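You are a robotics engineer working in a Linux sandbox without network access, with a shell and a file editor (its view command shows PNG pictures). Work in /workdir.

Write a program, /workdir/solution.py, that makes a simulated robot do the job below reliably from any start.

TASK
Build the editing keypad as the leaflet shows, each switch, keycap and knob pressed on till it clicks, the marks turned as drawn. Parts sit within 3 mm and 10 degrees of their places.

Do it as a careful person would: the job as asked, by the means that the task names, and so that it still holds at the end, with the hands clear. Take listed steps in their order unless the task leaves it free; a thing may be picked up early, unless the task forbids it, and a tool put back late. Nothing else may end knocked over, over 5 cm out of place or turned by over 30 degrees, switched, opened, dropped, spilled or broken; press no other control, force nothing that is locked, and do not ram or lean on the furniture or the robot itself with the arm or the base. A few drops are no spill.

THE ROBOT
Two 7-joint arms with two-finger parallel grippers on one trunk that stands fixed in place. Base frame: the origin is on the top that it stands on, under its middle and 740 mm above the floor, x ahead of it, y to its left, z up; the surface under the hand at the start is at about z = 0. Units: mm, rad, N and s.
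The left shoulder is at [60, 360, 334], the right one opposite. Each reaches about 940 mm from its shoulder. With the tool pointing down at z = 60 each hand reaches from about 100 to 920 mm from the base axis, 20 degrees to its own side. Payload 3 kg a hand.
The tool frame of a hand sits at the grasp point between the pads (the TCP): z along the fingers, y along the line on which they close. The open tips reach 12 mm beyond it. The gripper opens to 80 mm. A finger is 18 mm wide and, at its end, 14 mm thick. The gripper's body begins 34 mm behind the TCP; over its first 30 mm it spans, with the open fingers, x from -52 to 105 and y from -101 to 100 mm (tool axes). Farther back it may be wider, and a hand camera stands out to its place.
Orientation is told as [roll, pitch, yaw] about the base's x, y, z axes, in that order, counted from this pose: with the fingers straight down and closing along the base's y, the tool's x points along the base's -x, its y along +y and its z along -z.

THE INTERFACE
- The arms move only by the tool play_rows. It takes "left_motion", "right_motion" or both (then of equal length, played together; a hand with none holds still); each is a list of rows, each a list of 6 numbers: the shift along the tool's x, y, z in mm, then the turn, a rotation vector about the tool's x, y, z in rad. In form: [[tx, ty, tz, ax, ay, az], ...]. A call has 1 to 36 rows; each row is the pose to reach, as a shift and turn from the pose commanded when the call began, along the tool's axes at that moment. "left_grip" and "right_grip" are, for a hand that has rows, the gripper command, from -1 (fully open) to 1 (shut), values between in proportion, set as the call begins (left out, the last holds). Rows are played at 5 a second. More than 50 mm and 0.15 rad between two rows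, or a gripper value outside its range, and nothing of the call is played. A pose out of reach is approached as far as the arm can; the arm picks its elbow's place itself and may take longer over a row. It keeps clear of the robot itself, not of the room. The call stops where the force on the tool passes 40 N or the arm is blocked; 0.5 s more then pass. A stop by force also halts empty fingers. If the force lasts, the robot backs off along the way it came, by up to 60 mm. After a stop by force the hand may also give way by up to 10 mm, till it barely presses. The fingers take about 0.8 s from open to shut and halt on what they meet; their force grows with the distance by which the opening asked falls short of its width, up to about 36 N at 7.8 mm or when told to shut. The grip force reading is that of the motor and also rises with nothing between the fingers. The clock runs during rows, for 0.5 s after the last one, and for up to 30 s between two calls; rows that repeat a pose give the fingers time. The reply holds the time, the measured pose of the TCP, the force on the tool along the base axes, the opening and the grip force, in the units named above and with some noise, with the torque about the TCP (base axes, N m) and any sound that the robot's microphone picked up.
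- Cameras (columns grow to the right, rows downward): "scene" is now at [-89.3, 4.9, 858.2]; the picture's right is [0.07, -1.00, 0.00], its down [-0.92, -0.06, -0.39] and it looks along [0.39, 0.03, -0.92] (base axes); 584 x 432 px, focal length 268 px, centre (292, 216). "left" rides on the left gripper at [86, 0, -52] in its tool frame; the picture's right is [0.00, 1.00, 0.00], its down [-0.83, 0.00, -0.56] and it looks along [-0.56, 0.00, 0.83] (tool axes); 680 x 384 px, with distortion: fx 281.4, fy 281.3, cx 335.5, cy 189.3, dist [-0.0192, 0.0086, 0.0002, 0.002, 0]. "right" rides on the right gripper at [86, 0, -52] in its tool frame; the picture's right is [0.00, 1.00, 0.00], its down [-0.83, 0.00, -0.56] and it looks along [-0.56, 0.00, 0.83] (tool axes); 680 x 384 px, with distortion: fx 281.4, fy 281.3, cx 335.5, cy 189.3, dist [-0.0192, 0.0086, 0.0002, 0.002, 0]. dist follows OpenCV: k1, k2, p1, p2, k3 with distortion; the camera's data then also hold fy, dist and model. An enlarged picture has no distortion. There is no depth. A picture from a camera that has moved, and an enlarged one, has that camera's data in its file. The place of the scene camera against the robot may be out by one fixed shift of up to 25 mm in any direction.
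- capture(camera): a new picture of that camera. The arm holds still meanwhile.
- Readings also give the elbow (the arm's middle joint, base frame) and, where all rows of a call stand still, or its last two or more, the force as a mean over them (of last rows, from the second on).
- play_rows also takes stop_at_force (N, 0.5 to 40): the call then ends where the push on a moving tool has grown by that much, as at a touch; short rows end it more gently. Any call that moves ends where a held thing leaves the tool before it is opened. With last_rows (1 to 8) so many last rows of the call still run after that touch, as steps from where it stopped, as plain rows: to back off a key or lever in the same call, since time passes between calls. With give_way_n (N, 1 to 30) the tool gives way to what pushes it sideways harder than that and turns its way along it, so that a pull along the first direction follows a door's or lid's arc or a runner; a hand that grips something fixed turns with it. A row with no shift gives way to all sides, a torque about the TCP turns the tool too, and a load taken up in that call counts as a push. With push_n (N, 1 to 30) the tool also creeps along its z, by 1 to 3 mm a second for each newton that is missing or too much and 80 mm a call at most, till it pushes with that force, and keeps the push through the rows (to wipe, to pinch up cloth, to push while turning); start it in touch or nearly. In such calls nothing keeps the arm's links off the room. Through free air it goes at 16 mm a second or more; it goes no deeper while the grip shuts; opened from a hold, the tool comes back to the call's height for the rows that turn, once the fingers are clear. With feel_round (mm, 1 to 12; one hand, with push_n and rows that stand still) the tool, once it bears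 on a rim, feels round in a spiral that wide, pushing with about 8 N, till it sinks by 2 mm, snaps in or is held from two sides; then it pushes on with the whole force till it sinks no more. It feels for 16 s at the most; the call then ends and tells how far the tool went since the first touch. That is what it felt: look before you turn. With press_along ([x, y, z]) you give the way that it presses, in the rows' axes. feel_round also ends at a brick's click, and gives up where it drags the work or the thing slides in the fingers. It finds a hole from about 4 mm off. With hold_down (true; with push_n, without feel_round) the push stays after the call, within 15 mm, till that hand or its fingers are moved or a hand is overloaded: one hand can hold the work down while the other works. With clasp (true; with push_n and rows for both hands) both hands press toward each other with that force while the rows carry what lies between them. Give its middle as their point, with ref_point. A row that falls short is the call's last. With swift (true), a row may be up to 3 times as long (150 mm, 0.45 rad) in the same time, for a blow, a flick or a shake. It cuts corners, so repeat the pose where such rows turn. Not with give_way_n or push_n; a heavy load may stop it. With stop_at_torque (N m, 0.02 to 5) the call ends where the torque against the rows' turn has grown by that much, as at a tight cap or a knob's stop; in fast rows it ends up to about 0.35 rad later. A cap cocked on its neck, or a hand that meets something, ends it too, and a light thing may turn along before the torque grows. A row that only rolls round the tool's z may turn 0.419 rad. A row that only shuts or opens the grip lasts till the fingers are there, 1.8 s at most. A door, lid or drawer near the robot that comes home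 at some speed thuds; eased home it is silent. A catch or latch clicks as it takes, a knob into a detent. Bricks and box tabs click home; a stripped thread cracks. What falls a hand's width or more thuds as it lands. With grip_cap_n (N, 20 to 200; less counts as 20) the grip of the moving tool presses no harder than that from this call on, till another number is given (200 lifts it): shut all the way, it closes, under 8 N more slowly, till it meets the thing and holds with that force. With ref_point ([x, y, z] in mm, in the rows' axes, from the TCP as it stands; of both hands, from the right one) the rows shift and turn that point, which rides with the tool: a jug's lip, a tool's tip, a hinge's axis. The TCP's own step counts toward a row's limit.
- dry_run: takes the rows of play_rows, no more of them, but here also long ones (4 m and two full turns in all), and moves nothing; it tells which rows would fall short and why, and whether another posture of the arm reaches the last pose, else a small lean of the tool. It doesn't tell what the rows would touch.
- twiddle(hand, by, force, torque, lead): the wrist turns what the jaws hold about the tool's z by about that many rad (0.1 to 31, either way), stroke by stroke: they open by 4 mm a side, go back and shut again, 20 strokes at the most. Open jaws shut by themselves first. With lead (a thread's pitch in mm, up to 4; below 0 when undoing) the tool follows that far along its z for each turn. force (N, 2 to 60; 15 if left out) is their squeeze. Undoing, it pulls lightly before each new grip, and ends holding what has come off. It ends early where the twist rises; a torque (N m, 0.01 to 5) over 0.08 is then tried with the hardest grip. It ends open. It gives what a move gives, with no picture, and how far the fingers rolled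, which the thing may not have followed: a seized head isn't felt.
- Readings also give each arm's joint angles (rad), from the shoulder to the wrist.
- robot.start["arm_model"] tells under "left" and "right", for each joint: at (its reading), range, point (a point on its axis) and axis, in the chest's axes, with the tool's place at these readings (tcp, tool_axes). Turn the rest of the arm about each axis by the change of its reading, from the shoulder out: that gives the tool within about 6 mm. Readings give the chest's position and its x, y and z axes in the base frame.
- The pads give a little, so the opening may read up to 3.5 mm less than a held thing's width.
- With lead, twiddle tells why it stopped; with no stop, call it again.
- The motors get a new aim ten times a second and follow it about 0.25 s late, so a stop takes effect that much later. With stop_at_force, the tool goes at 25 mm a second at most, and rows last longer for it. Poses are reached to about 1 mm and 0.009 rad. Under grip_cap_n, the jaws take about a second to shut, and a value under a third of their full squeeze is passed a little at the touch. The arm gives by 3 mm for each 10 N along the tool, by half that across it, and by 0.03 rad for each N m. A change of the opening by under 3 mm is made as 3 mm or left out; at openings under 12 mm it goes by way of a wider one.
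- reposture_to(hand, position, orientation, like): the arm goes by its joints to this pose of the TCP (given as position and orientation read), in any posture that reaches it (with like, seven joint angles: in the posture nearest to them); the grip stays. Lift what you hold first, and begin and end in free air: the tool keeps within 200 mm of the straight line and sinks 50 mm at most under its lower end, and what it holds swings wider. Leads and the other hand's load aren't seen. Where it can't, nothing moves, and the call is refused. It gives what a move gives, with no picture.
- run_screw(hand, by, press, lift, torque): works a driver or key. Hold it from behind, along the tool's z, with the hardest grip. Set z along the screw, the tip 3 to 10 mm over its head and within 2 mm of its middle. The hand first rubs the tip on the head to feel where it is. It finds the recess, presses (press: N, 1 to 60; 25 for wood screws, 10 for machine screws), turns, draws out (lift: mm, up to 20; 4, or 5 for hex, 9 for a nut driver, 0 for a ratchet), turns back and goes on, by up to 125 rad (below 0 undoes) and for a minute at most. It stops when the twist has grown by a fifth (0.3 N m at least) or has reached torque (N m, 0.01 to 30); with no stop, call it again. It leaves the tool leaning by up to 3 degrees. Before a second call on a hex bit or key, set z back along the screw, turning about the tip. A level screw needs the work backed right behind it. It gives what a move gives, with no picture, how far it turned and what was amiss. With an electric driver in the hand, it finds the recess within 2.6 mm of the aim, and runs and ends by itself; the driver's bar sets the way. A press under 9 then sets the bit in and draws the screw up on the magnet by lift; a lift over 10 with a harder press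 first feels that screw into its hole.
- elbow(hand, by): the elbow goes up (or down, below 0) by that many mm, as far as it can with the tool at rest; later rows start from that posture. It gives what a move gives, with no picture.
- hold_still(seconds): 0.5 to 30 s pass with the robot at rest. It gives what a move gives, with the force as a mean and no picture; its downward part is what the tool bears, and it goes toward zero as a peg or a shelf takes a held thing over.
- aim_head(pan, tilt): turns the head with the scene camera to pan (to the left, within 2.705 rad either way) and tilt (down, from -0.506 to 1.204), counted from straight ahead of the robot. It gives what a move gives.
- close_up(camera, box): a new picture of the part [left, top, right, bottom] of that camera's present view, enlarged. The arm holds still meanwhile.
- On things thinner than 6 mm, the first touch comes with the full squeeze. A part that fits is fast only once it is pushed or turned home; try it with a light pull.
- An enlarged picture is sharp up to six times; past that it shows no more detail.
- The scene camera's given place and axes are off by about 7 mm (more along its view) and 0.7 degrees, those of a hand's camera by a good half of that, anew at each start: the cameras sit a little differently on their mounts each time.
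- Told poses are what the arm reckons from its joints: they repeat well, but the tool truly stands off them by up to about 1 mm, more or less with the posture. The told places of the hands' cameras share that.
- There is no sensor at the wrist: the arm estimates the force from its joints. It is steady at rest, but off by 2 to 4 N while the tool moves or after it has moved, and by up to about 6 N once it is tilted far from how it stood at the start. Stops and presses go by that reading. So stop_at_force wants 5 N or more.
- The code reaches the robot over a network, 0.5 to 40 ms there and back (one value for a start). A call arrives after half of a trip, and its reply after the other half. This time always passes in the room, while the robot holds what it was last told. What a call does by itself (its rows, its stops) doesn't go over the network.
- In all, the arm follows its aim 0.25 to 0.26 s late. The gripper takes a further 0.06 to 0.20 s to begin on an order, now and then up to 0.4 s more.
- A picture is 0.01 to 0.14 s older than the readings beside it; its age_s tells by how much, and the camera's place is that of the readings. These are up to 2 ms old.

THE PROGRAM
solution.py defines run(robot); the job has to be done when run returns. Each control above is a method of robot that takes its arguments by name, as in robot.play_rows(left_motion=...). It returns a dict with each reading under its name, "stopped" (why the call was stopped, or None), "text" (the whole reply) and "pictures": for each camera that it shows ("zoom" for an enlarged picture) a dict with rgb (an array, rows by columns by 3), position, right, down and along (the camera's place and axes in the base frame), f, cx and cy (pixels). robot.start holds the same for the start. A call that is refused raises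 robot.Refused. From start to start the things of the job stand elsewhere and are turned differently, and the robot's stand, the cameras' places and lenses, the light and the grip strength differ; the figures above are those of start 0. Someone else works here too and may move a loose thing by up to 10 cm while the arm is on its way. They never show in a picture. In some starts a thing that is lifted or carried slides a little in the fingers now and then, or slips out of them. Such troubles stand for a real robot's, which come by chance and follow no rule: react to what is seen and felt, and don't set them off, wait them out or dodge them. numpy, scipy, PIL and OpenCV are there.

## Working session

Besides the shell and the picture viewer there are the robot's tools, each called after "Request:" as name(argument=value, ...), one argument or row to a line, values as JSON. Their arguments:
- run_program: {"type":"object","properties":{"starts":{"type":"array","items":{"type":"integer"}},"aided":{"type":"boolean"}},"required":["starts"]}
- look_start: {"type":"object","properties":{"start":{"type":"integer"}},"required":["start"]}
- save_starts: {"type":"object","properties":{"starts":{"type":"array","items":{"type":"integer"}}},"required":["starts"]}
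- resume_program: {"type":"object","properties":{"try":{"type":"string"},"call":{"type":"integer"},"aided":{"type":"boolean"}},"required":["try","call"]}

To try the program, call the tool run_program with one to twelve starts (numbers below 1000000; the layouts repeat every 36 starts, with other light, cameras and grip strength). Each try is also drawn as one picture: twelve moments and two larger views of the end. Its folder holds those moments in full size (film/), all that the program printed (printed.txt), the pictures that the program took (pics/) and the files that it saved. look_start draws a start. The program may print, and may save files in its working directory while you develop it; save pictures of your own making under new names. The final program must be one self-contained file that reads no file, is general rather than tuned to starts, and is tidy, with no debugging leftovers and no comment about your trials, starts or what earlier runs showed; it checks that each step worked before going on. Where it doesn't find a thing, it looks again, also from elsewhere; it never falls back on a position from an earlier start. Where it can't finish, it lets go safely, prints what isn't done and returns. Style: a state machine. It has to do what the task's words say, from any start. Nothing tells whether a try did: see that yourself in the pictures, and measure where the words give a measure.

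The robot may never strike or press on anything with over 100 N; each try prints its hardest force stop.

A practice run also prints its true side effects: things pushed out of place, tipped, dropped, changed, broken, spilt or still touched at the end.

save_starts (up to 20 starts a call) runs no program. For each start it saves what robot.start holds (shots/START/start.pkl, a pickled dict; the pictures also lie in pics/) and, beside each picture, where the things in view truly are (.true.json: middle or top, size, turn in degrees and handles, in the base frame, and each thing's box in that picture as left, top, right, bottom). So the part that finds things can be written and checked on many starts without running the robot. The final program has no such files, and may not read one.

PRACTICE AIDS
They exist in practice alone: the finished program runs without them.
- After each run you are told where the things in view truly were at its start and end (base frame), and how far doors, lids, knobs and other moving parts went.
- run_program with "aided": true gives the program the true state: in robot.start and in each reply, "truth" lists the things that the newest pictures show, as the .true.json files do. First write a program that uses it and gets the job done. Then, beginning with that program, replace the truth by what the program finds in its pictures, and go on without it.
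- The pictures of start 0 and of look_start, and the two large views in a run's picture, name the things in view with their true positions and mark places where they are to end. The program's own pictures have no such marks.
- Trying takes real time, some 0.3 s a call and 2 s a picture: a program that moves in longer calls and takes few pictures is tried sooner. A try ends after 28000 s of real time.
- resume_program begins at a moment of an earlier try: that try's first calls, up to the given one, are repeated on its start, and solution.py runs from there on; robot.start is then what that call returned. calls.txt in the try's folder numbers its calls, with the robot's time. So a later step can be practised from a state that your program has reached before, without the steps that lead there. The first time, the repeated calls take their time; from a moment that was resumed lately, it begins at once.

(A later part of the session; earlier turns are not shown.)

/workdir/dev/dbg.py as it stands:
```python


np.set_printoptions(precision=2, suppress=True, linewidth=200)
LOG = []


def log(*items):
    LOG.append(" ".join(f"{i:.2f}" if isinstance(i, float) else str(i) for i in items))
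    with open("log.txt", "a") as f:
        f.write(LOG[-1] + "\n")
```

```bash
cd /workdir && ls && ls src src_v1 dev && wc -l src/* && cat dev/build.sh && cat src/00* src/10_* src/20_*
```

```text
dev
pics
runs
shots
solution.py
src
src_v1
start0
dev:
base.py
brief.py
build.sh
cal0.npy
collect.py
data.py
dbg.py
ed.py
eval_hand.py
eval_held.py
eval_parts.py
exp.py
fallen.py
inhand.py
mont.py
refit.py
runs.py
survey_run.py
t1.py
t2.py
t3.py
t4.py
t5.py
vis.py
x_drag.py
x_grip.py

src:
10_geometry.py
20_kit.py
30_vision.py
40_finding.py
50_arms.py
60_bench.py
70_plans.py
80_builder.py

src_v1:
10_geometry.py
20_kit.py
30_vision.py
40_finding.py
50_arms.py
60_bench.py
70_plans.py
80_builder.py
  130 src/10_geometry.py
  109 src/20_kit.py
  168 src/30_vision.py
  208 src/40_finding.py
  197 src/50_arms.py
   90 src/60_bench.py
  171 src/70_plans.py
  370 src/80_builder.py
 1443 total
#!/bin/bash
# dev build keeps the #DBG lines; "final" drops them
cd /workdir
if [ "$1" = final ]; then cat src/*.py | grep -v '#DBG' > solution.py
else cat src/*.py dev/dbg.py $1 > solution.py; fi
python -m pyflakes solution.py 2>/dev/null; python -c "import solution"
import collections
import itertools

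import cv2
import numpy as np
from scipy import ndimage
from scipy.optimize import least_squares
from scipy.spatial import ConvexHull
from scipy.spatial.transform import Rotation

# ---------------------------------------------------------------- geometry

QUARTER = np.pi / 2
UP = np.array([0.0, 0.0, 1.0])


def wrap(angle, period=2 * np.pi):
    return (angle + period / 2) % period - period / 2


def turn(vector):
    return cv2.Rodrigues(np.asarray(vector, float))[0]


def turn_vector(matrix):
    return Rotation.from_matrix(matrix).as_rotvec()


class Pose:
    """A rigid placement: position p (mm) and axes R (as columns)."""

    def __init__(self, p=(0, 0, 0), R=None):
        self.p = np.array(p, float)
        self.R = np.eye(3) if R is None else R

    @staticmethod
    def flat(x, y, z, yaw=0.0):
        return Pose((x, y, z), turn((0, 0, yaw)))

    def __matmul__(self, other):
        return Pose(self.p + self.R @ other.p, self.R @ other.R)

    def __call__(self, points):
        return np.asarray(points, float) @ self.R.T + self.p

    def inverse(self):
        return Pose(-self.R.T @ self.p, self.R.T)

    def moved(self, shift):
        return Pose(self.p + shift, self.R)

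    def nudged(self, step):
        """Shifted and turned along its own axes by a six-vector."""
        return self @ Pose(step[:3], turn(step[3:6]))

    def step_to(self, other):
        relative = self.inverse() @ other
        return np.r_[relative.p, turn_vector(relative.R)]

    @property
    def yaw(self):
        return float(np.arctan2(-self.R[0, 1], self.R[1, 1]))

    @property
    def tilt(self):
        return float(np.arccos(min(1.0, abs(self.R[2, 2]))))


TOOL_DOWN = np.diag([-1.0, 1.0, -1.0])


def tool_pose(position, yaw, pitch=0.0):
    return Pose(position, turn((0, 0, yaw)) @ turn((0, pitch, 0)) @ TOOL_DOWN)


def rectangle(x0, x1, y0, y1):
    return np.array([(x0, y0), (x1, y0), (x1, y1), (x0, y1)], float)


def square(half):
    return rectangle(-half, half, -half, half)


def disc(radius, sides=24):
    angles = np.arange(sides) * 2 * np.pi / sides
    return radius * np.stack([np.cos(angles), np.sin(angles)], 1)


def rounded(half, radius):
    corner = [half - radius + radius * np.array([np.cos(a), np.sin(a)]) for a in (0, QUARTER / 2, QUARTER)]
    return np.vstack([np.array(corner) @ turn((0, 0, k * QUARTER))[:2, :2].T for k in range(4)])


def at_height(outline, z):
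    return np.c_[outline, np.full(len(outline), z)]


def grid(low, high, spacing):
    counts = np.ceil(np.subtract(high, low) / spacing).astype(int) + 1
    axes = [np.linspace(*span) for span in zip(low, high, counts)]
    return np.stack(np.meshgrid(*axes), -1).reshape(-1, len(axes))


class Solid:
    """The convex body spanned by level outlines, given as (outline, height) pairs."""

    def __init__(self, *levels):
        self.points = np.vstack([at_height(outline, z) for outline, z in levels])
        self.planes = np.unique(ConvexHull(self.points).equations.round(6), axis=0)
        self.middle = self.points.mean(0)
        self.radius = np.linalg.norm(self.points - self.middle, axis=1).max()

    def gaps(self, points):
        """How far each point lies outside the body, at the least."""
        return (points @ self.planes[:, :3].T + self.planes[:, 3]).max(1)

    def gap(self, points):
        return float(self.gaps(points).min())

    def hides(self, eye, points, grow=-0.08):
        start = self.planes[:, :3] @ eye + self.planes[:, 3] - grow
        rate = (points - eye) @ self.planes[:, :3].T
        crossing = -start / np.where(np.abs(rate) < 1e-9, 1e-9, rate)
        enter = np.where(rate < 0, crossing, -np.inf).max(1)
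        leave = np.where(rate >= 0, crossing, np.inf).min(1)
        return (enter < leave) & (enter < 1) & (leave > 0)


def prism(outline, bottom, top):
    return Solid((outline, bottom), (outline, top))
# ---------------------------------------------------------------- the kit

DARKER, LIGHTER, TEALER, ANY = np.full(3, -0.58), np.full(3, 0.58), np.array([-0.95, -0.2, -0.2]), np.zeros(3)


class Shape:
    """What a camera sees of a thing: convex solids; flat marks, each a counter-clockwise outline with
    the way the colour changes on entering it (`contrast` is that for the solids); and covers, solids that
    only hide what lies behind them."""

    def __init__(self, solids=(), marks=(), covers=(), spacing=0.5, contrast=ANY):
        self.solids, self.marks, self.covers = list(solids), list(marks), list(covers)
        self.spacing, self.contrast = spacing, contrast


class Kind:
    """A kind of part: its shape, the turn after which it looks the same, and the colours of body and mark."""

    def __init__(self, name, group, shape, period, colours):
        self.name, self.group, self.shape, self.period = name, group, shape, period
        self.colours = np.array(colours, float)
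        self.face, self.top, self.width, self.tips = SIZES[group]
        self.points, self.middle = np.vstack([solid.points for solid in shape.solids]), self.top / 2 * UP
        self.body = prism(square(self.width / 2) if period else disc(self.width / 2, 16), 0, self.top)


# Heights over the underside of a part's marked face and its top, its width, and where the finger tips hold it.
SIZES = {"switch": (12.0, 15.7, 15.7, 3.5), "keycap": (10.8, 10.8, 18.3, 1.0), "knob": (17.8, 17.8, 22.4, 4.0)}
WHITE, INK = (255, 255, 255), (45, 43, 43)


def keycap(name, colours, quarters, *marks):
    body = Solid((rounded(9.15, 1.2), 0), (rounded(9.15, 1.2), 3.35), (rounded(7.6, 1.8), 10), (rounded(6.8, 1.3), 10.5))
    contrast = LIGHTER if colours[1] is WHITE else DARKER
    shape = Shape([body], [(at_height(np.array(mark, float), 10.8), contrast) for mark in marks])
    return Kind(name + " keycap", "keycap", shape, quarters * QUARTER, colours)


ARROWS = [np.array([(x, -3.22), (x + 4.93, 0), (x, 3.22)]) for x in (-4.93, 0)]
PLUS = [np.array([(4.45, -1.14), (4.45, 1.14), (1.14, 1.14)]) @ turn((0, 0, k * QUARTER))[:2, :2].T for k in range(4)]
# The keycaps in the leaflet's order, with their marks as drawn when the shafts are on the right.
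KEYCAPS = [
    keycap("white", ((226, 228, 227), INK), 4, *[-arrow for arrow in ARROWS]),
    keycap("green", ((76, 148, 91), WHITE), 4, [(-3.2, -4.3), (4.5, 0), (-3.2, 4.3)]),
    keycap("yellow", ((231, 197, 72), INK), 2, rectangle(1, 3.35, -3.85, 3.85), rectangle(-3.35, -1, -3.85, 3.85)),
    keycap("black", ((52, 54, 56), WHITE), 1, square(3.43)),
    keycap("purple", ((116, 86, 157), WHITE), 4, *ARROWS),
    keycap("red", ((180, 62, 60), WHITE), 1, disc(3.93)),
    keycap("blue", ((60, 108, 183), WHITE), 1, np.vstack(PLUS)),
    keycap("pink", ((229, 150, 174), INK), 2, rectangle(-4.4, 4.4, -1.12, 1.12)),
    keycap("orange", ((218, 126, 61), INK), 1, disc(4.55, 4)),
]
SWITCH = Kind("switch", "switch", Shape(
    [Solid((rounded(5.4, 0.4), 0), (rounded(6.9, 0.5), 1.75), (rounded(6.9, 0.5), 5.22)),
     Solid((rounded(7.85, 0.7), 5.22), (rounded(7.85, 0.7), 6.25), (rounded(7.04, 0.7), 10.3), (rounded(5.67, 0.7), 11.9)),
     prism(rectangle(-2.03, 2.03, -0.66, 0.66), 11.9, 15.7), prism(rectangle(-0.66, 0.66, -2.03, 2.03), 11.9, 15.7)],
    [(at_height(square(3.44), 11.95), TEALER)]), QUARTER, ((190, 200, 201), (40, 135, 128)))
KNOB = Kind("knob", "knob", Shape(
    [Solid((disc(10.55), 0), (disc(11.2), 1.5), (disc(11.3), 16), (disc(10.15), 17.8))], contrast=DARKER),
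    None, ((45, 47, 52), (45, 47, 52)))
KINDS = [SWITCH, KNOB] + KEYCAPS

# The case's frame lies on the table under its middle, x toward the shafts, y toward the longer row.
CASE_HALF = np.array([94.8, 52.4])
PLATE_Z, SHAFT_Z = 24.0, 38.0
SOCKETS = np.array([(-71.75 + 25 * i, y) for y, count in ((21, 5), (-23, 4)) for i in range(count)], float)
SHAFTS = np.array([(67.25, 21), (67.25, -23)])
SOCKET_HALF = 7.13
CASE_RIM = rectangle(-CASE_HALF[0], CASE_HALF[0], -CASE_HALF[1], CASE_HALF[1])
CASE_BODY = prism(CASE_RIM, 0, PLATE_Z)
SHAFT_BODIES = [Solid((disc(6.2, 8) + spot, PLATE_Z), (disc(3.2, 8) + spot, SHAFT_Z)) for spot in SHAFTS]


class Slot:
    """The place of one part on the case. `rim` and `seat` are the heights of the part's underside
    when it first meets what it goes on, and when it has clicked home."""

    def __init__(self, name, kind, spot, rim, seat):
        self.name, self.kind, self.rim, self.home = name, kind, rim, Pose((*spot, seat))
        half = kind.width / 2 - 0.3
        self.cover = Solid((square(half) + spot, PLATE_Z), (square(half - 1.5) + spot, seat + kind.face - 0.6))
        self.filled = False


def make_slots():
    """The leaflet's steps: all switches, then all keycaps, then the knobs."""
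    return ([Slot(f"switch {i + 1}", SWITCH, spot, PLATE_Z, 19.15) for i, spot in enumerate(SOCKETS)]
            + [Slot(kind.name, kind, spot, 34.9, 31.2) for kind, spot in zip(KEYCAPS, SOCKETS)]
            + [Slot(f"knob {i + 1}", KNOB, spot, SHAFT_Z, 26.2) for i, spot in enumerate(SHAFTS)])


def case_shape(slots):
    """The case with the parts that are on it so far."""
    marks = [(at_height(CASE_RIM, PLATE_Z), ANY)]
    for spot, switch, cap in zip(SOCKETS, slots, slots[len(SOCKETS):]):
        top = cap if cap.filled else switch
        if top.filled:
            marks += [(top.home(outline), contrast) for outline, contrast in top.kind.shape.marks]
        else:
            marks.append((at_height(square(SOCKET_HALF) + spot, PLATE_Z), DARKER))
    return Shape([], marks, [slot.cover for slot in slots if slot.filled], spacing=1.2)


# The leaflet's frame lies on the table at the middle of its foot, x toward its back.
LEAFLET_HALF, LEAFLET_DEPTH, LEAFLET_HEIGHT = 210.0, 192.0, 265.0
LEAFLET = Shape([], [(np.array([(0, LEAFLET_HALF, 0), (0, -LEAFLET_HALF, 0), (LEAFLET_DEPTH, -LEAFLET_HALF, LEAFLET_HEIGHT),
                                (LEAFLET_DEPTH, LEAFLET_HALF, LEAFLET_HEIGHT)]), LIGHTER)], spacing=8.0)
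LEAFLET_BODY = Solid((rectangle(0, LEAFLET_DEPTH + 30, -LEAFLET_HALF, LEAFLET_HALF), 0),
                     (rectangle(LEAFLET_DEPTH, LEAFLET_DEPTH + 30, -LEAFLET_HALF, LEAFLET_HALF), LEAFLET_HEIGHT))cat: 'src/00*': No such file or directory
```

```bash
cd /workdir && cat src/30_* src/40_*
```

```text
# ---------------------------------------------------------------- pictures

class View:
    """One picture with its camera. `fix` corrects the told place of the camera, along its own axes.
    `tool` is the pose of the hand that took it; `screens` are (solid, pose) pairs that block the view."""

    def __init__(self, picture, fix=np.zeros(6)):
        self.tool, self.screens = None, []
        self.image = np.asarray(picture["rgb"], np.float32)
        left, _, right = np.linalg.svd(np.array([picture["right"], picture["down"], picture["along"]]).T)
        self.told = Pose(picture["position"], left @ right)
        self.camera = self.told.nudged(fix)
        self.focal = np.array([picture["f"], picture.get("fy", picture["f"])])
        self.centre = np.array([picture["cx"], picture["cy"]]) - 0.5
        self.dist = picture.get("dist")
        self.size = np.array(self.image.shape[1::-1])

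    def distort(self, xy):
        if self.dist is None:
            return xy
        k1, k2, p1, p2, k3 = self.dist
        x, y = np.clip(xy[..., 0], -2, 2), np.clip(xy[..., 1], -2, 2)
        r = x * x + y * y
        gain = r * (k1 + r * (k2 + r * k3))
        return xy + np.stack([x * gain + 2 * p1 * x * y + p2 * (r + 2 * x * x),
                              y * gain + p1 * (r + 2 * y * y) + 2 * p2 * x * y], -1)

    def project(self, points):
        local = (np.asarray(points, float) - self.camera.p) @ self.camera.R
        return self.centre + self.focal * self.distort(local[..., :2] / np.maximum(local[..., 2:], 1e-3))

    def on_level(self, pixels, z):
        wanted = xy = (np.asarray(pixels, float) - self.centre) / self.focal
        for _ in range(4):
            xy = xy + wanted - self.distort(xy)
        rays = np.concatenate([xy, np.ones_like(xy[..., :1])], -1) @ self.camera.R.T
        return self.camera.p + rays * (z - self.camera.p[2]) / np.minimum(rays[..., 2:], -1e-3)

    def inside(self, pixels, margin=0.0):
        return np.all((pixels >= margin) & (pixels <= self.size - 1 - margin), -1)

    def hidden(self, points, screens, grow=0.5):
        """Which of the points lie behind one of these screens."""
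        behind = np.zeros(len(points), bool)
        for solid, place in screens:
            back = place.inverse()
            behind |= solid.hides(back(self.camera.p), back(points), grow)
        return behind

    def scale(self, point):
        """Pixels per mm at a point."""
        return self.focal[0] / max(1.0, (point - self.camera.p) @ self.camera.R[:, 2])

    def sample(self, pixels, image=None):
        pixels = pixels.astype(np.float32)
        return cv2.remap(self.image if image is None else image, pixels[..., 0], pixels[..., 1],
                         cv2.INTER_LINEAR, borderMode=cv2.BORDER_REPLICATE)

    def flatten(self, pose, half, density):
        """The x-y plane of `pose` as seen square on (columns along x, rows along y), and where it is in view."""
        xs, ys = (np.arange(-round(h * density), round(h * density) + 1) / density for h in np.broadcast_to(half, 2))
        x, y = np.meshgrid(xs, ys)
        pixels = self.project(pose(np.stack([x, y, np.zeros_like(x)], -1)))
        blur = 0.4 * self.scale(pose.p) / density
        image = cv2.GaussianBlur(self.image, (0, 0), min(blur, 4.0)) if blur > 0.6 else self.image
        return self.sample(pixels, image), self.inside(pixels)


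class Edges:
    """Points along the visible edges of a shape in one view, and where the picture shows those edges."""

    def __init__(self, view, shape, pose):
        self.view = view
        eye = pose.inverse()(view.camera.p)
        outlines = [solid.points[cv2.convexHull(view.project(pose(solid.points)).astype(np.float32),
                                                clockwise=True, returnPoints=False)[:, 0]] for solid in shape.solids]
        points, tangents, contrasts, owners = [], [], [], []
        for index, (outline, contrast) in enumerate([(outline, shape.contrast) for outline in outlines] + shape.marks):
            sides = np.roll(outline, -1, 0) - outline
            lengths = np.linalg.norm(sides, axis=1)
            counts = np.maximum((lengths > 0.6) * 1, (lengths / shape.spacing - 0.8).astype(int))
            side = np.repeat(np.arange(len(outline)), counts)
            share = (np.arange(len(side)) - (np.cumsum(counts) - counts)[side] + 1) / (counts[side] + 1)
            points.append(outline[side] + sides[side] * share[:, None])
            tangents.append(sides[side] / lengths[side, None])
            contrasts += [contrast] * len(side)
            owners += [index] * len(side)
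        points = np.vstack(points)
        seen = (pose(points) - view.camera.p) @ view.camera.R[:, 2] > 20
        for index, solid in enumerate(shape.solids):
            seen &= ~solid.hides(eye, points, 0.1 if solid.points[:, 2].max() > 15 else -0.08) | np.equal(owners, index)
        for solid in shape.covers:
            seen &= ~solid.hides(eye, points)
        seen &= ~view.hidden(pose(points), view.screens)
        self.points, self.tangents, self.contrasts = points[seen], np.vstack(tangents)[seen], np.array(contrasts)[seen]
        self.marked = self.contrasts.any(1) & (np.array(owners)[seen] >= len(outlines))

    def measure(self, pose, reach):
        """Looks across each edge, `reach` mm to both sides, for the sharpest change of colour."""
        view = self.view
        pixels = view.project(pose(self.points))
        self.scale = view.scale(pose(np.average(self.points, 0, view.inside(pixels) + 1e-6)))
        along = view.project(pose(self.points + 0.1 * self.tangents)) - pixels
        along /= np.linalg.norm(along, axis=1, keepdims=True) + 1e-9
        self.normals = np.stack([along[:, 1], -along[:, 0]], 1)
        span = max(2.0, round(reach * self.scale))
        offsets = np.arange(-span - 2.5, span + 2.6, 0.5)
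        across = pixels[:, None] + offsets[None, :, None] * self.normals[:, None]
        spread = max(0.6, 0.12 * self.scale)
        profile = sum(view.sample(across + k * spread * along[:, None]) for k in (-1, 0, 1)) / 3
        slope = ndimage.gaussian_filter1d(profile, 2.0, axis=1, order=1) * 2
        grey = slope.mean(2, keepdims=True)
        strength = np.where(self.contrasts.any(1)[:, None], (slope * self.contrasts[:, None]).sum(2),
                            np.linalg.norm(slope - 0.4 * grey, axis=2))
        favoured = strength * (1 - 0.3 * (offsets / span) ** 2)
        best, rows = favoured[:, 5:-5].argmax(1) + 5, np.arange(len(pixels))
        before, peak, after = (strength[rows, best + k] for k in (-1, 0, 1))
        fine = 0.5 * (before - after) / np.minimum(before - 2 * peak + after, -1e-6)
        self.in_view = view.inside(pixels, span + 2)
        self.found = pixels + (offsets[best] + 0.5 * np.clip(fine, -1, 1))[:, None] * self.normals
        clearness = np.clip(peak / (0.06 * profile.mean((1, 2)) + 2.0), 0, 1)
        self.weights = clearness * (np.abs(fine) < 1.5) * self.in_view * np.where(self.marked, 1.0, 0.5)

    def misses(self, pose):
        return ((self.view.project(pose(self.points)) - self.found) * self.normals).sum(1) / self.scale

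    def agreement(self, pose, marked):
        """The share of the marks' (or outlines') points in view that lie on a clear edge."""
        chosen = (self.marked == marked) & self.in_view
        good = (np.abs(self.misses(pose)) < max(0.4, 0.7 / self.scale)) & (self.weights > (0.3 if marked else 0.12))
        return float(good[chosen].sum() / max(chosen.sum(), 12))


ON_TABLE = np.array([5, 5, 0.001, 1e-5, 1e-5, 1.0])


def fit(views, shape, guess, leeway=ON_TABLE, reaches=(1.2, 0.6, 0.5)):
    """The pose near `guess` at which the shape's edges lie on those of the pictures.
    `leeway` is how far each of its six coordinates may be expected to be off."""
    pose, step = guess, np.zeros(6)
    deltas = np.diag([0.02, 0.02, 0.02, 0.002, 0.002, 0.002])
    for reach in reaches:
        edges = [Edges(view, shape, pose) for view in views]
        edges = [edge for edge in edges if len(edge.points)]
        if not edges:
            return guess, []
        for edge in edges:
            edge.measure(pose, reach)
        weights = np.concatenate([edge.weights for edge in edges])

        def misses(at):
            placed = guess.nudged(at)
            return np.concatenate([edge.misses(placed) for edge in edges])

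        slopes = np.stack([(misses(step + delta) - misses(step)) / delta.sum() for delta in deltas], 1)
        for tolerance in np.maximum(np.array([1.0, 0.5, 0.3, 0.2]) * reach, 0.4):
            miss = misses(step)
            trust = weights / (1 + (miss / tolerance) ** 2) ** 2 / 0.3 ** 2
            normal = slopes.T @ (slopes * trust[:, None]) + np.diag(leeway ** -2.0)
            step = step - np.linalg.solve(normal, slopes.T @ (trust * miss) + step / leeway ** 2)
        pose = guess.nudged(step)
    return pose, edges


def agreement(edges, pose, marked=True):
    return min((edge.agreement(pose, marked) for edge in edges), default=0.0)




# ---------------------------------------------------------------- finding things

TABLE_AREA = np.array([(-100.0, -560.0), (680.0, 680.0)])


class Part:
    """A loose part as last seen."""

    def __init__(self, kind, pose, score):
        self.kind, self.pose, self.score = kind, pose, score
        self.middle, self.bottom = pose(kind.middle), pose(kind.points)[:, 2].min()
        self.standing = pose.R[2, 2] > 0.98 and self.bottom < 3  # upright on the table


class MarkBank:
    """The marks of all kinds at all turns, as small pictures to compare with."""

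    DENSITY, HALF, LEVEL = 1.5, 10, 11.0

    def __init__(self):
        size = 2 * self.HALF + 1
        self.window = np.hypot(*(np.mgrid[:size, :size] - self.HALF)) <= 6.2 * self.DENSITY
        self.entries = [(kind, yaw) for kind in KINDS if kind.shape.marks
                        for yaw in np.arange(0, kind.period - 0.01, np.radians(10))]
        masks = []
        for kind, yaw in self.entries:
            mask = np.zeros((8 * size, 8 * size), np.uint8)
            for outline, _ in kind.shape.marks:
                corners = 8 * (Pose.flat(0, 0, 0, yaw)(outline)[:, :2] * self.DENSITY + self.HALF) + 3.5
                cv2.fillPoly(mask, [np.round(16 * corners).astype(np.int32)], 255, shift=4)
            mask = cv2.resize(mask, (size, size), interpolation=cv2.INTER_AREA) / np.float32(255)
            masks.append(cv2.GaussianBlur(mask, (0, 0), 0.6)[self.window])
        self.shares = np.mean(masks, 1)
        self.masks = np.array(masks) - self.shares[:, None]
        self.power = (self.masks ** 2).sum(1)
        blurred = np.array([(1, 0), (0.15, 0.85)])
        self.colours = np.log(np.array([blurred @ kind.colours for kind, _ in self.entries]) + 45)

    def scan(self, image, seen):
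        """Rows of (score, column, row, entry), best first, wherever a mark and its colours match."""
        kernel = self.window.astype(np.float32) / self.window.sum()
        mean = cv2.filter2D(image, -1, kernel)
        spread = (cv2.filter2D(image ** 2, -1, kernel) - mean ** 2).sum(2)
        whole = cv2.erode(seen.astype(np.uint8), np.ones(kernel.shape, np.uint8), borderValue=0) > 0
        spots = np.argwhere((spread > (0.2 * mean.mean(2) + 2) ** 2) & whole)
        windows = np.lib.stride_tricks.sliding_window_view(image, kernel.shape, (0, 1))
        hits = [np.zeros((0, 4))]
        for rows, columns in (spots[k:k + 3000].T for k in range(0, len(spots), 3000)):
            values = windows[rows - self.HALF, columns - self.HALF][..., self.window]
            steps = (values.reshape(-1, values.shape[2]) @ self.masks.T / self.power).reshape(len(rows), 3, -1)
            explained = (steps ** 2).sum(1) * self.power / ((spread[rows, columns, None] + 60) * self.window.sum())
            spot, entry = np.nonzero(explained > 0.45)
            step = steps[spot, :, entry]
            body = mean[rows[spot], columns[spot]] - step * self.shares[entry, None]
            odd = np.log(np.maximum(np.stack([body, body + step], 1), 0) + 45) - self.colours[entry]
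            hue = odd - odd.mean(2, keepdims=True)
            mismatch = (((odd[:, 0] - odd[:, 1]).mean(1) / 0.9) ** 2 + (hue[:, 0] ** 2).sum(1) / 0.55 ** 2
                        + ((hue[:, 0] - hue[:, 1]) ** 2).sum(1) / 0.7 ** 2)
            hits.append(np.c_[explained[spot, entry] * np.exp(-mismatch), columns[spot], rows[spot], entry])
        hits = np.vstack(hits)
        hits = hits[hits[:, 0] > 0.45]
        return hits[np.argsort(-hits[:, 0])]


MARKS = MarkBank()


def find_parts(view, centre, half):
    """The parts that stand upright on the table within `half` of `centre`."""
    image, seen = view.flatten(Pose((*centre[:2], MARKS.LEVEL)), np.add(half, 16), MARKS.DENSITY)
    middle = (np.array(image.shape[1::-1]) - 1) / 2
    parts = []

    def add(kind, pixel, height, yaws, reaches):
        seen_at = np.r_[centre[:2] + (pixel - middle) / MARKS.DENSITY, MARKS.LEVEL]
        x, y, _ = view.on_level(view.project(seen_at), height)
        fits = [fit([view], kind.shape, Pose.flat(x, y, 0, yaw), reaches=reaches) for yaw in yaws]
        parts.append(max((Part(kind, pose, likeness(kind, pose, edges)) for pose, edges in fits),
                         key=lambda part: part.score))

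    hits = MARKS.scan(image, seen)
    while len(hits):
        distances = np.linalg.norm(hits[:, 1:3] - hits[0, 1:3], axis=1) / MARKS.DENSITY
        kind, yaws = MARKS.entries[int(hits[0, 3])][0], []
        for entry in hits[(distances < 2) & (hits[:, 0] > 0.88 * hits[0, 0]), 3]:
            rival, yaw = MARKS.entries[int(entry)]
            if rival is kind and all(abs(wrap(yaw - other, kind.period)) > 0.3 for other in yaws):
                yaws.append(yaw)
        add(kind, hits[0, 1:3], kind.face, yaws[:5], (1.2, 0.6, 0.5))
        hits = hits[distances > 12]
    grey = np.log(image.mean(2) + 10)
    darkness = cv2.GaussianBlur(grey, (0, 0), 20 * MARKS.DENSITY) - cv2.GaussianBlur(grey, (0, 0), 6 * MARKS.DENSITY)
    for row, column in np.argwhere((darkness == cv2.dilate(darkness, np.ones((31, 31)))) & (darkness > 0.15) & seen):
        patch = cv2.getRectSubPix(image, (17, 17), (float(column), float(row)))
        if np.ptp(np.median(patch, (0, 1))) < 30 and np.percentile(patch, 95) < 2 * np.median(patch) + 25:
            add(KNOB, np.array([column, row]), KNOB.top / 2, [0.0], (7, 4, 2, 1))
    return distinct([part for part in parts if part.score > 0.62])


def likeness(kind, pose, edges):
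    """From 0 to 1, how well the pictures bear out a fitted part."""
    outline = agreement(edges, pose, False)
    return (outline + agreement(edges, pose)) / 2 if kind.shape.marks else outline


def distinct(parts):
    kept = []
    for part in sorted(parts, key=lambda part: -part.score):
        if all(np.linalg.norm(part.pose.p[:2] - other.pose.p[:2]) > 13 for other in kept):
            kept.append(part)
    return kept


def footprint(view, z=0.0):
    """Middle and half size of the piece of table that a view shows."""
    corners = view.on_level(rectangle(0, view.size[0], 0, view.size[1]), z)[:, :2]
    low, high = np.maximum(corners.min(0), TABLE_AREA[0]), np.minimum(corners.max(0), TABLE_AREA[1])
    return (low + high) / 2, np.maximum((high - low) / 2, 1)


def find_leaflet(view):
    """The pose of the leaflet: the board whose foot and lower sides best part white paper from its surroundings."""
    slope = np.array([LEAFLET_DEPTH, 0, LEAFLET_HEIGHT]) / np.hypot(LEAFLET_DEPTH, LEAFLET_HEIGHT)
    foot = [np.array([0, y, 0]) for y in np.linspace(-200, 200, 15)]
    sides = [up * slope + (0, side * LEAFLET_HALF, 0) for side in (-1, 1) for up in np.linspace(10, 130, 7)]
    inward = 6 * np.array([slope] * len(foot) + [(0, -np.sign(point[1]), 0) for point in sides])
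    white = np.log(cv2.GaussianBlur(view.image.min(2), (0, 0), 0.7) + 10)
    places = np.mgrid[280:720:6, -300:500:8, 0:1].reshape(3, -1).T
    best = (0.1, None)
    for yaw in np.radians(np.arange(-12, 13, 2.0)):
        inner, outer = (view.sample(view.project(places[:, None] + Pose.flat(0, 0, 0, yaw)(foot + sides + k * inward)),
                                    white) for k in (1, -1))
        scores = np.clip(inner - outer, -0.1, 0.3).mean(1)
        if scores.max() > best[0]:
            best = (scores.max(), Pose.flat(*places[scores.argmax()], yaw))
    if best[1] is None:
        return None
    return fit([view], LEAFLET, best[1], np.array([10, 10, 1e-3, 1e-5, 1e-5, 0.05]), (8, 5))[0]


def guess_case(view, centre, half, count=3):
    """Likely poses of the case: where the picture is busy at its rim and slots, and plain between them."""
    density, margin = 0.6, 125
    image, seen = view.flatten(Pose((*centre[:2], PLATE_Z + 2)), np.add(half, margin), density)
    logs = cv2.GaussianBlur(np.log(image + 25), (0, 0), 1.0)
    slope = np.sqrt(sum(cv2.Sobel(logs, -1, *way, scale=0.125) ** 2 for way in ((1, 0), (0, 1))).sum(2))
    busy = np.where(seen, np.clip(slope / 0.06, 0.2, 1), 0.4).astype(np.float32)
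    size = round(margin * density)
    grid = np.stack([*np.meshgrid(*[np.arange(-size, size + 1) / density] * 2), np.zeros((2 * size + 1,) * 2)], -1)
    rim = (np.abs(grid[..., :2]) - CASE_HALF).max(2)
    slot = np.minimum(np.abs(grid[..., None, :2] - SOCKETS).max(3).min(2) - 9.5,
                      np.linalg.norm(grid[..., None, :2] - SHAFTS, axis=3).min(2) - 7)
    pattern = np.zeros(rim.shape, np.float32)
    for area, weight in ((np.abs(rim) < 2.5, 1), (slot < 0, 1.5), ((rim < -5) & (slot > 2), -2.5)):
        pattern[area] = weight / area.sum()
    guesses = []
    for degrees in range(0, 360, 3):
        turned = cv2.warpAffine(pattern, cv2.getRotationMatrix2D((size, size), -degrees, 1), pattern.shape)
        scores = cv2.matchTemplate(busy, turned, cv2.TM_CCORR)
        _, score, _, at = cv2.minMaxLoc(scores)
        x, y = centre[:2] + (at - (np.array(scores.shape[::-1]) - 1) / 2) / density
        guesses.append((score, Pose.flat(x, y, 0, np.radians(degrees))))
    kept = []
    for _, pose in sorted(guesses, key=lambda guess: -guess[0]):
        if all(np.linalg.norm(pose.p - other.p) > 20 or abs(wrap(pose.yaw - other.yaw)) > 0.3 for other in kept):
            kept.append(pose)
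    return kept[:count]


def fit_case(view, shape, guesses, height=1.0, tilt=0.002):
    """The best fit of the case from these guesses, or None if the picture bears none of them out.
    `height` and `tilt` are how far off the view's idea of the table may be."""
    best = (0.0, None)
    for guess in guesses:
        pose, _ = fit([view], shape, guess, np.array([8, 8, height, 1e-5, 1e-5, 0.05]), (5, 2.5, 1.2))
        pose, edges = fit([view], shape, pose, np.array([2, 2, height, tilt, tilt, 0.02]), (0.8, 0.5))
        score = min(agreement(edges, pose), 1.3 * agreement(edges, pose, False) + 0.1)
        best = max(best, (score, pose), key=lambda entry: entry[0])
        if score > 0.8:
            break
    return best[1] if best[0] > 0.55 else None


def calibrate(sightings, shape, case, leeway):
    """Refines together a camera's fix and the case's pose, from (view, pose at which it shows the case) pairs.
    `leeway` is how far the six coordinates of the one, then the other, may be off. Returns both, or None if
    the views don't come to agree. Their cameras are corrected in place."""
    views, poses = zip(*sightings)
    state = np.zeros(12)
    for reach, tolerance in ((0.6, 30), (1.5, 0.7), (0.6, 0.3)):
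        edges = [Edges(view, shape, pose) for view, pose in zip(views, poses)]
        for edge, pose in zip(edges, poses):
            edge.measure(pose, reach)

        def misses(trial):
            for view in views:
                view.camera = view.told.nudged(trial[:6])
            miss = np.concatenate([np.sqrt(edge.weights) * edge.misses(case.nudged(trial[6:])) for edge in edges])
            return np.r_[miss / (1 + (miss / tolerance) ** 2) ** 0.4, 3 * trial / leeway]

        state = least_squares(misses, state, x_scale=leeway, max_nfev=15).x
        misses(state)
        poses = [case.nudged(state[6:])] * len(views)
    agreed = np.median([edge.agreement(poses[0], True) for edge in edges])
    log("    agreed", [round(edge.agreement(poses[0], True), 2) for edge in edges])  #DBG
    return (state[:6], poses[0]) if agreed > 0.5 else None
```

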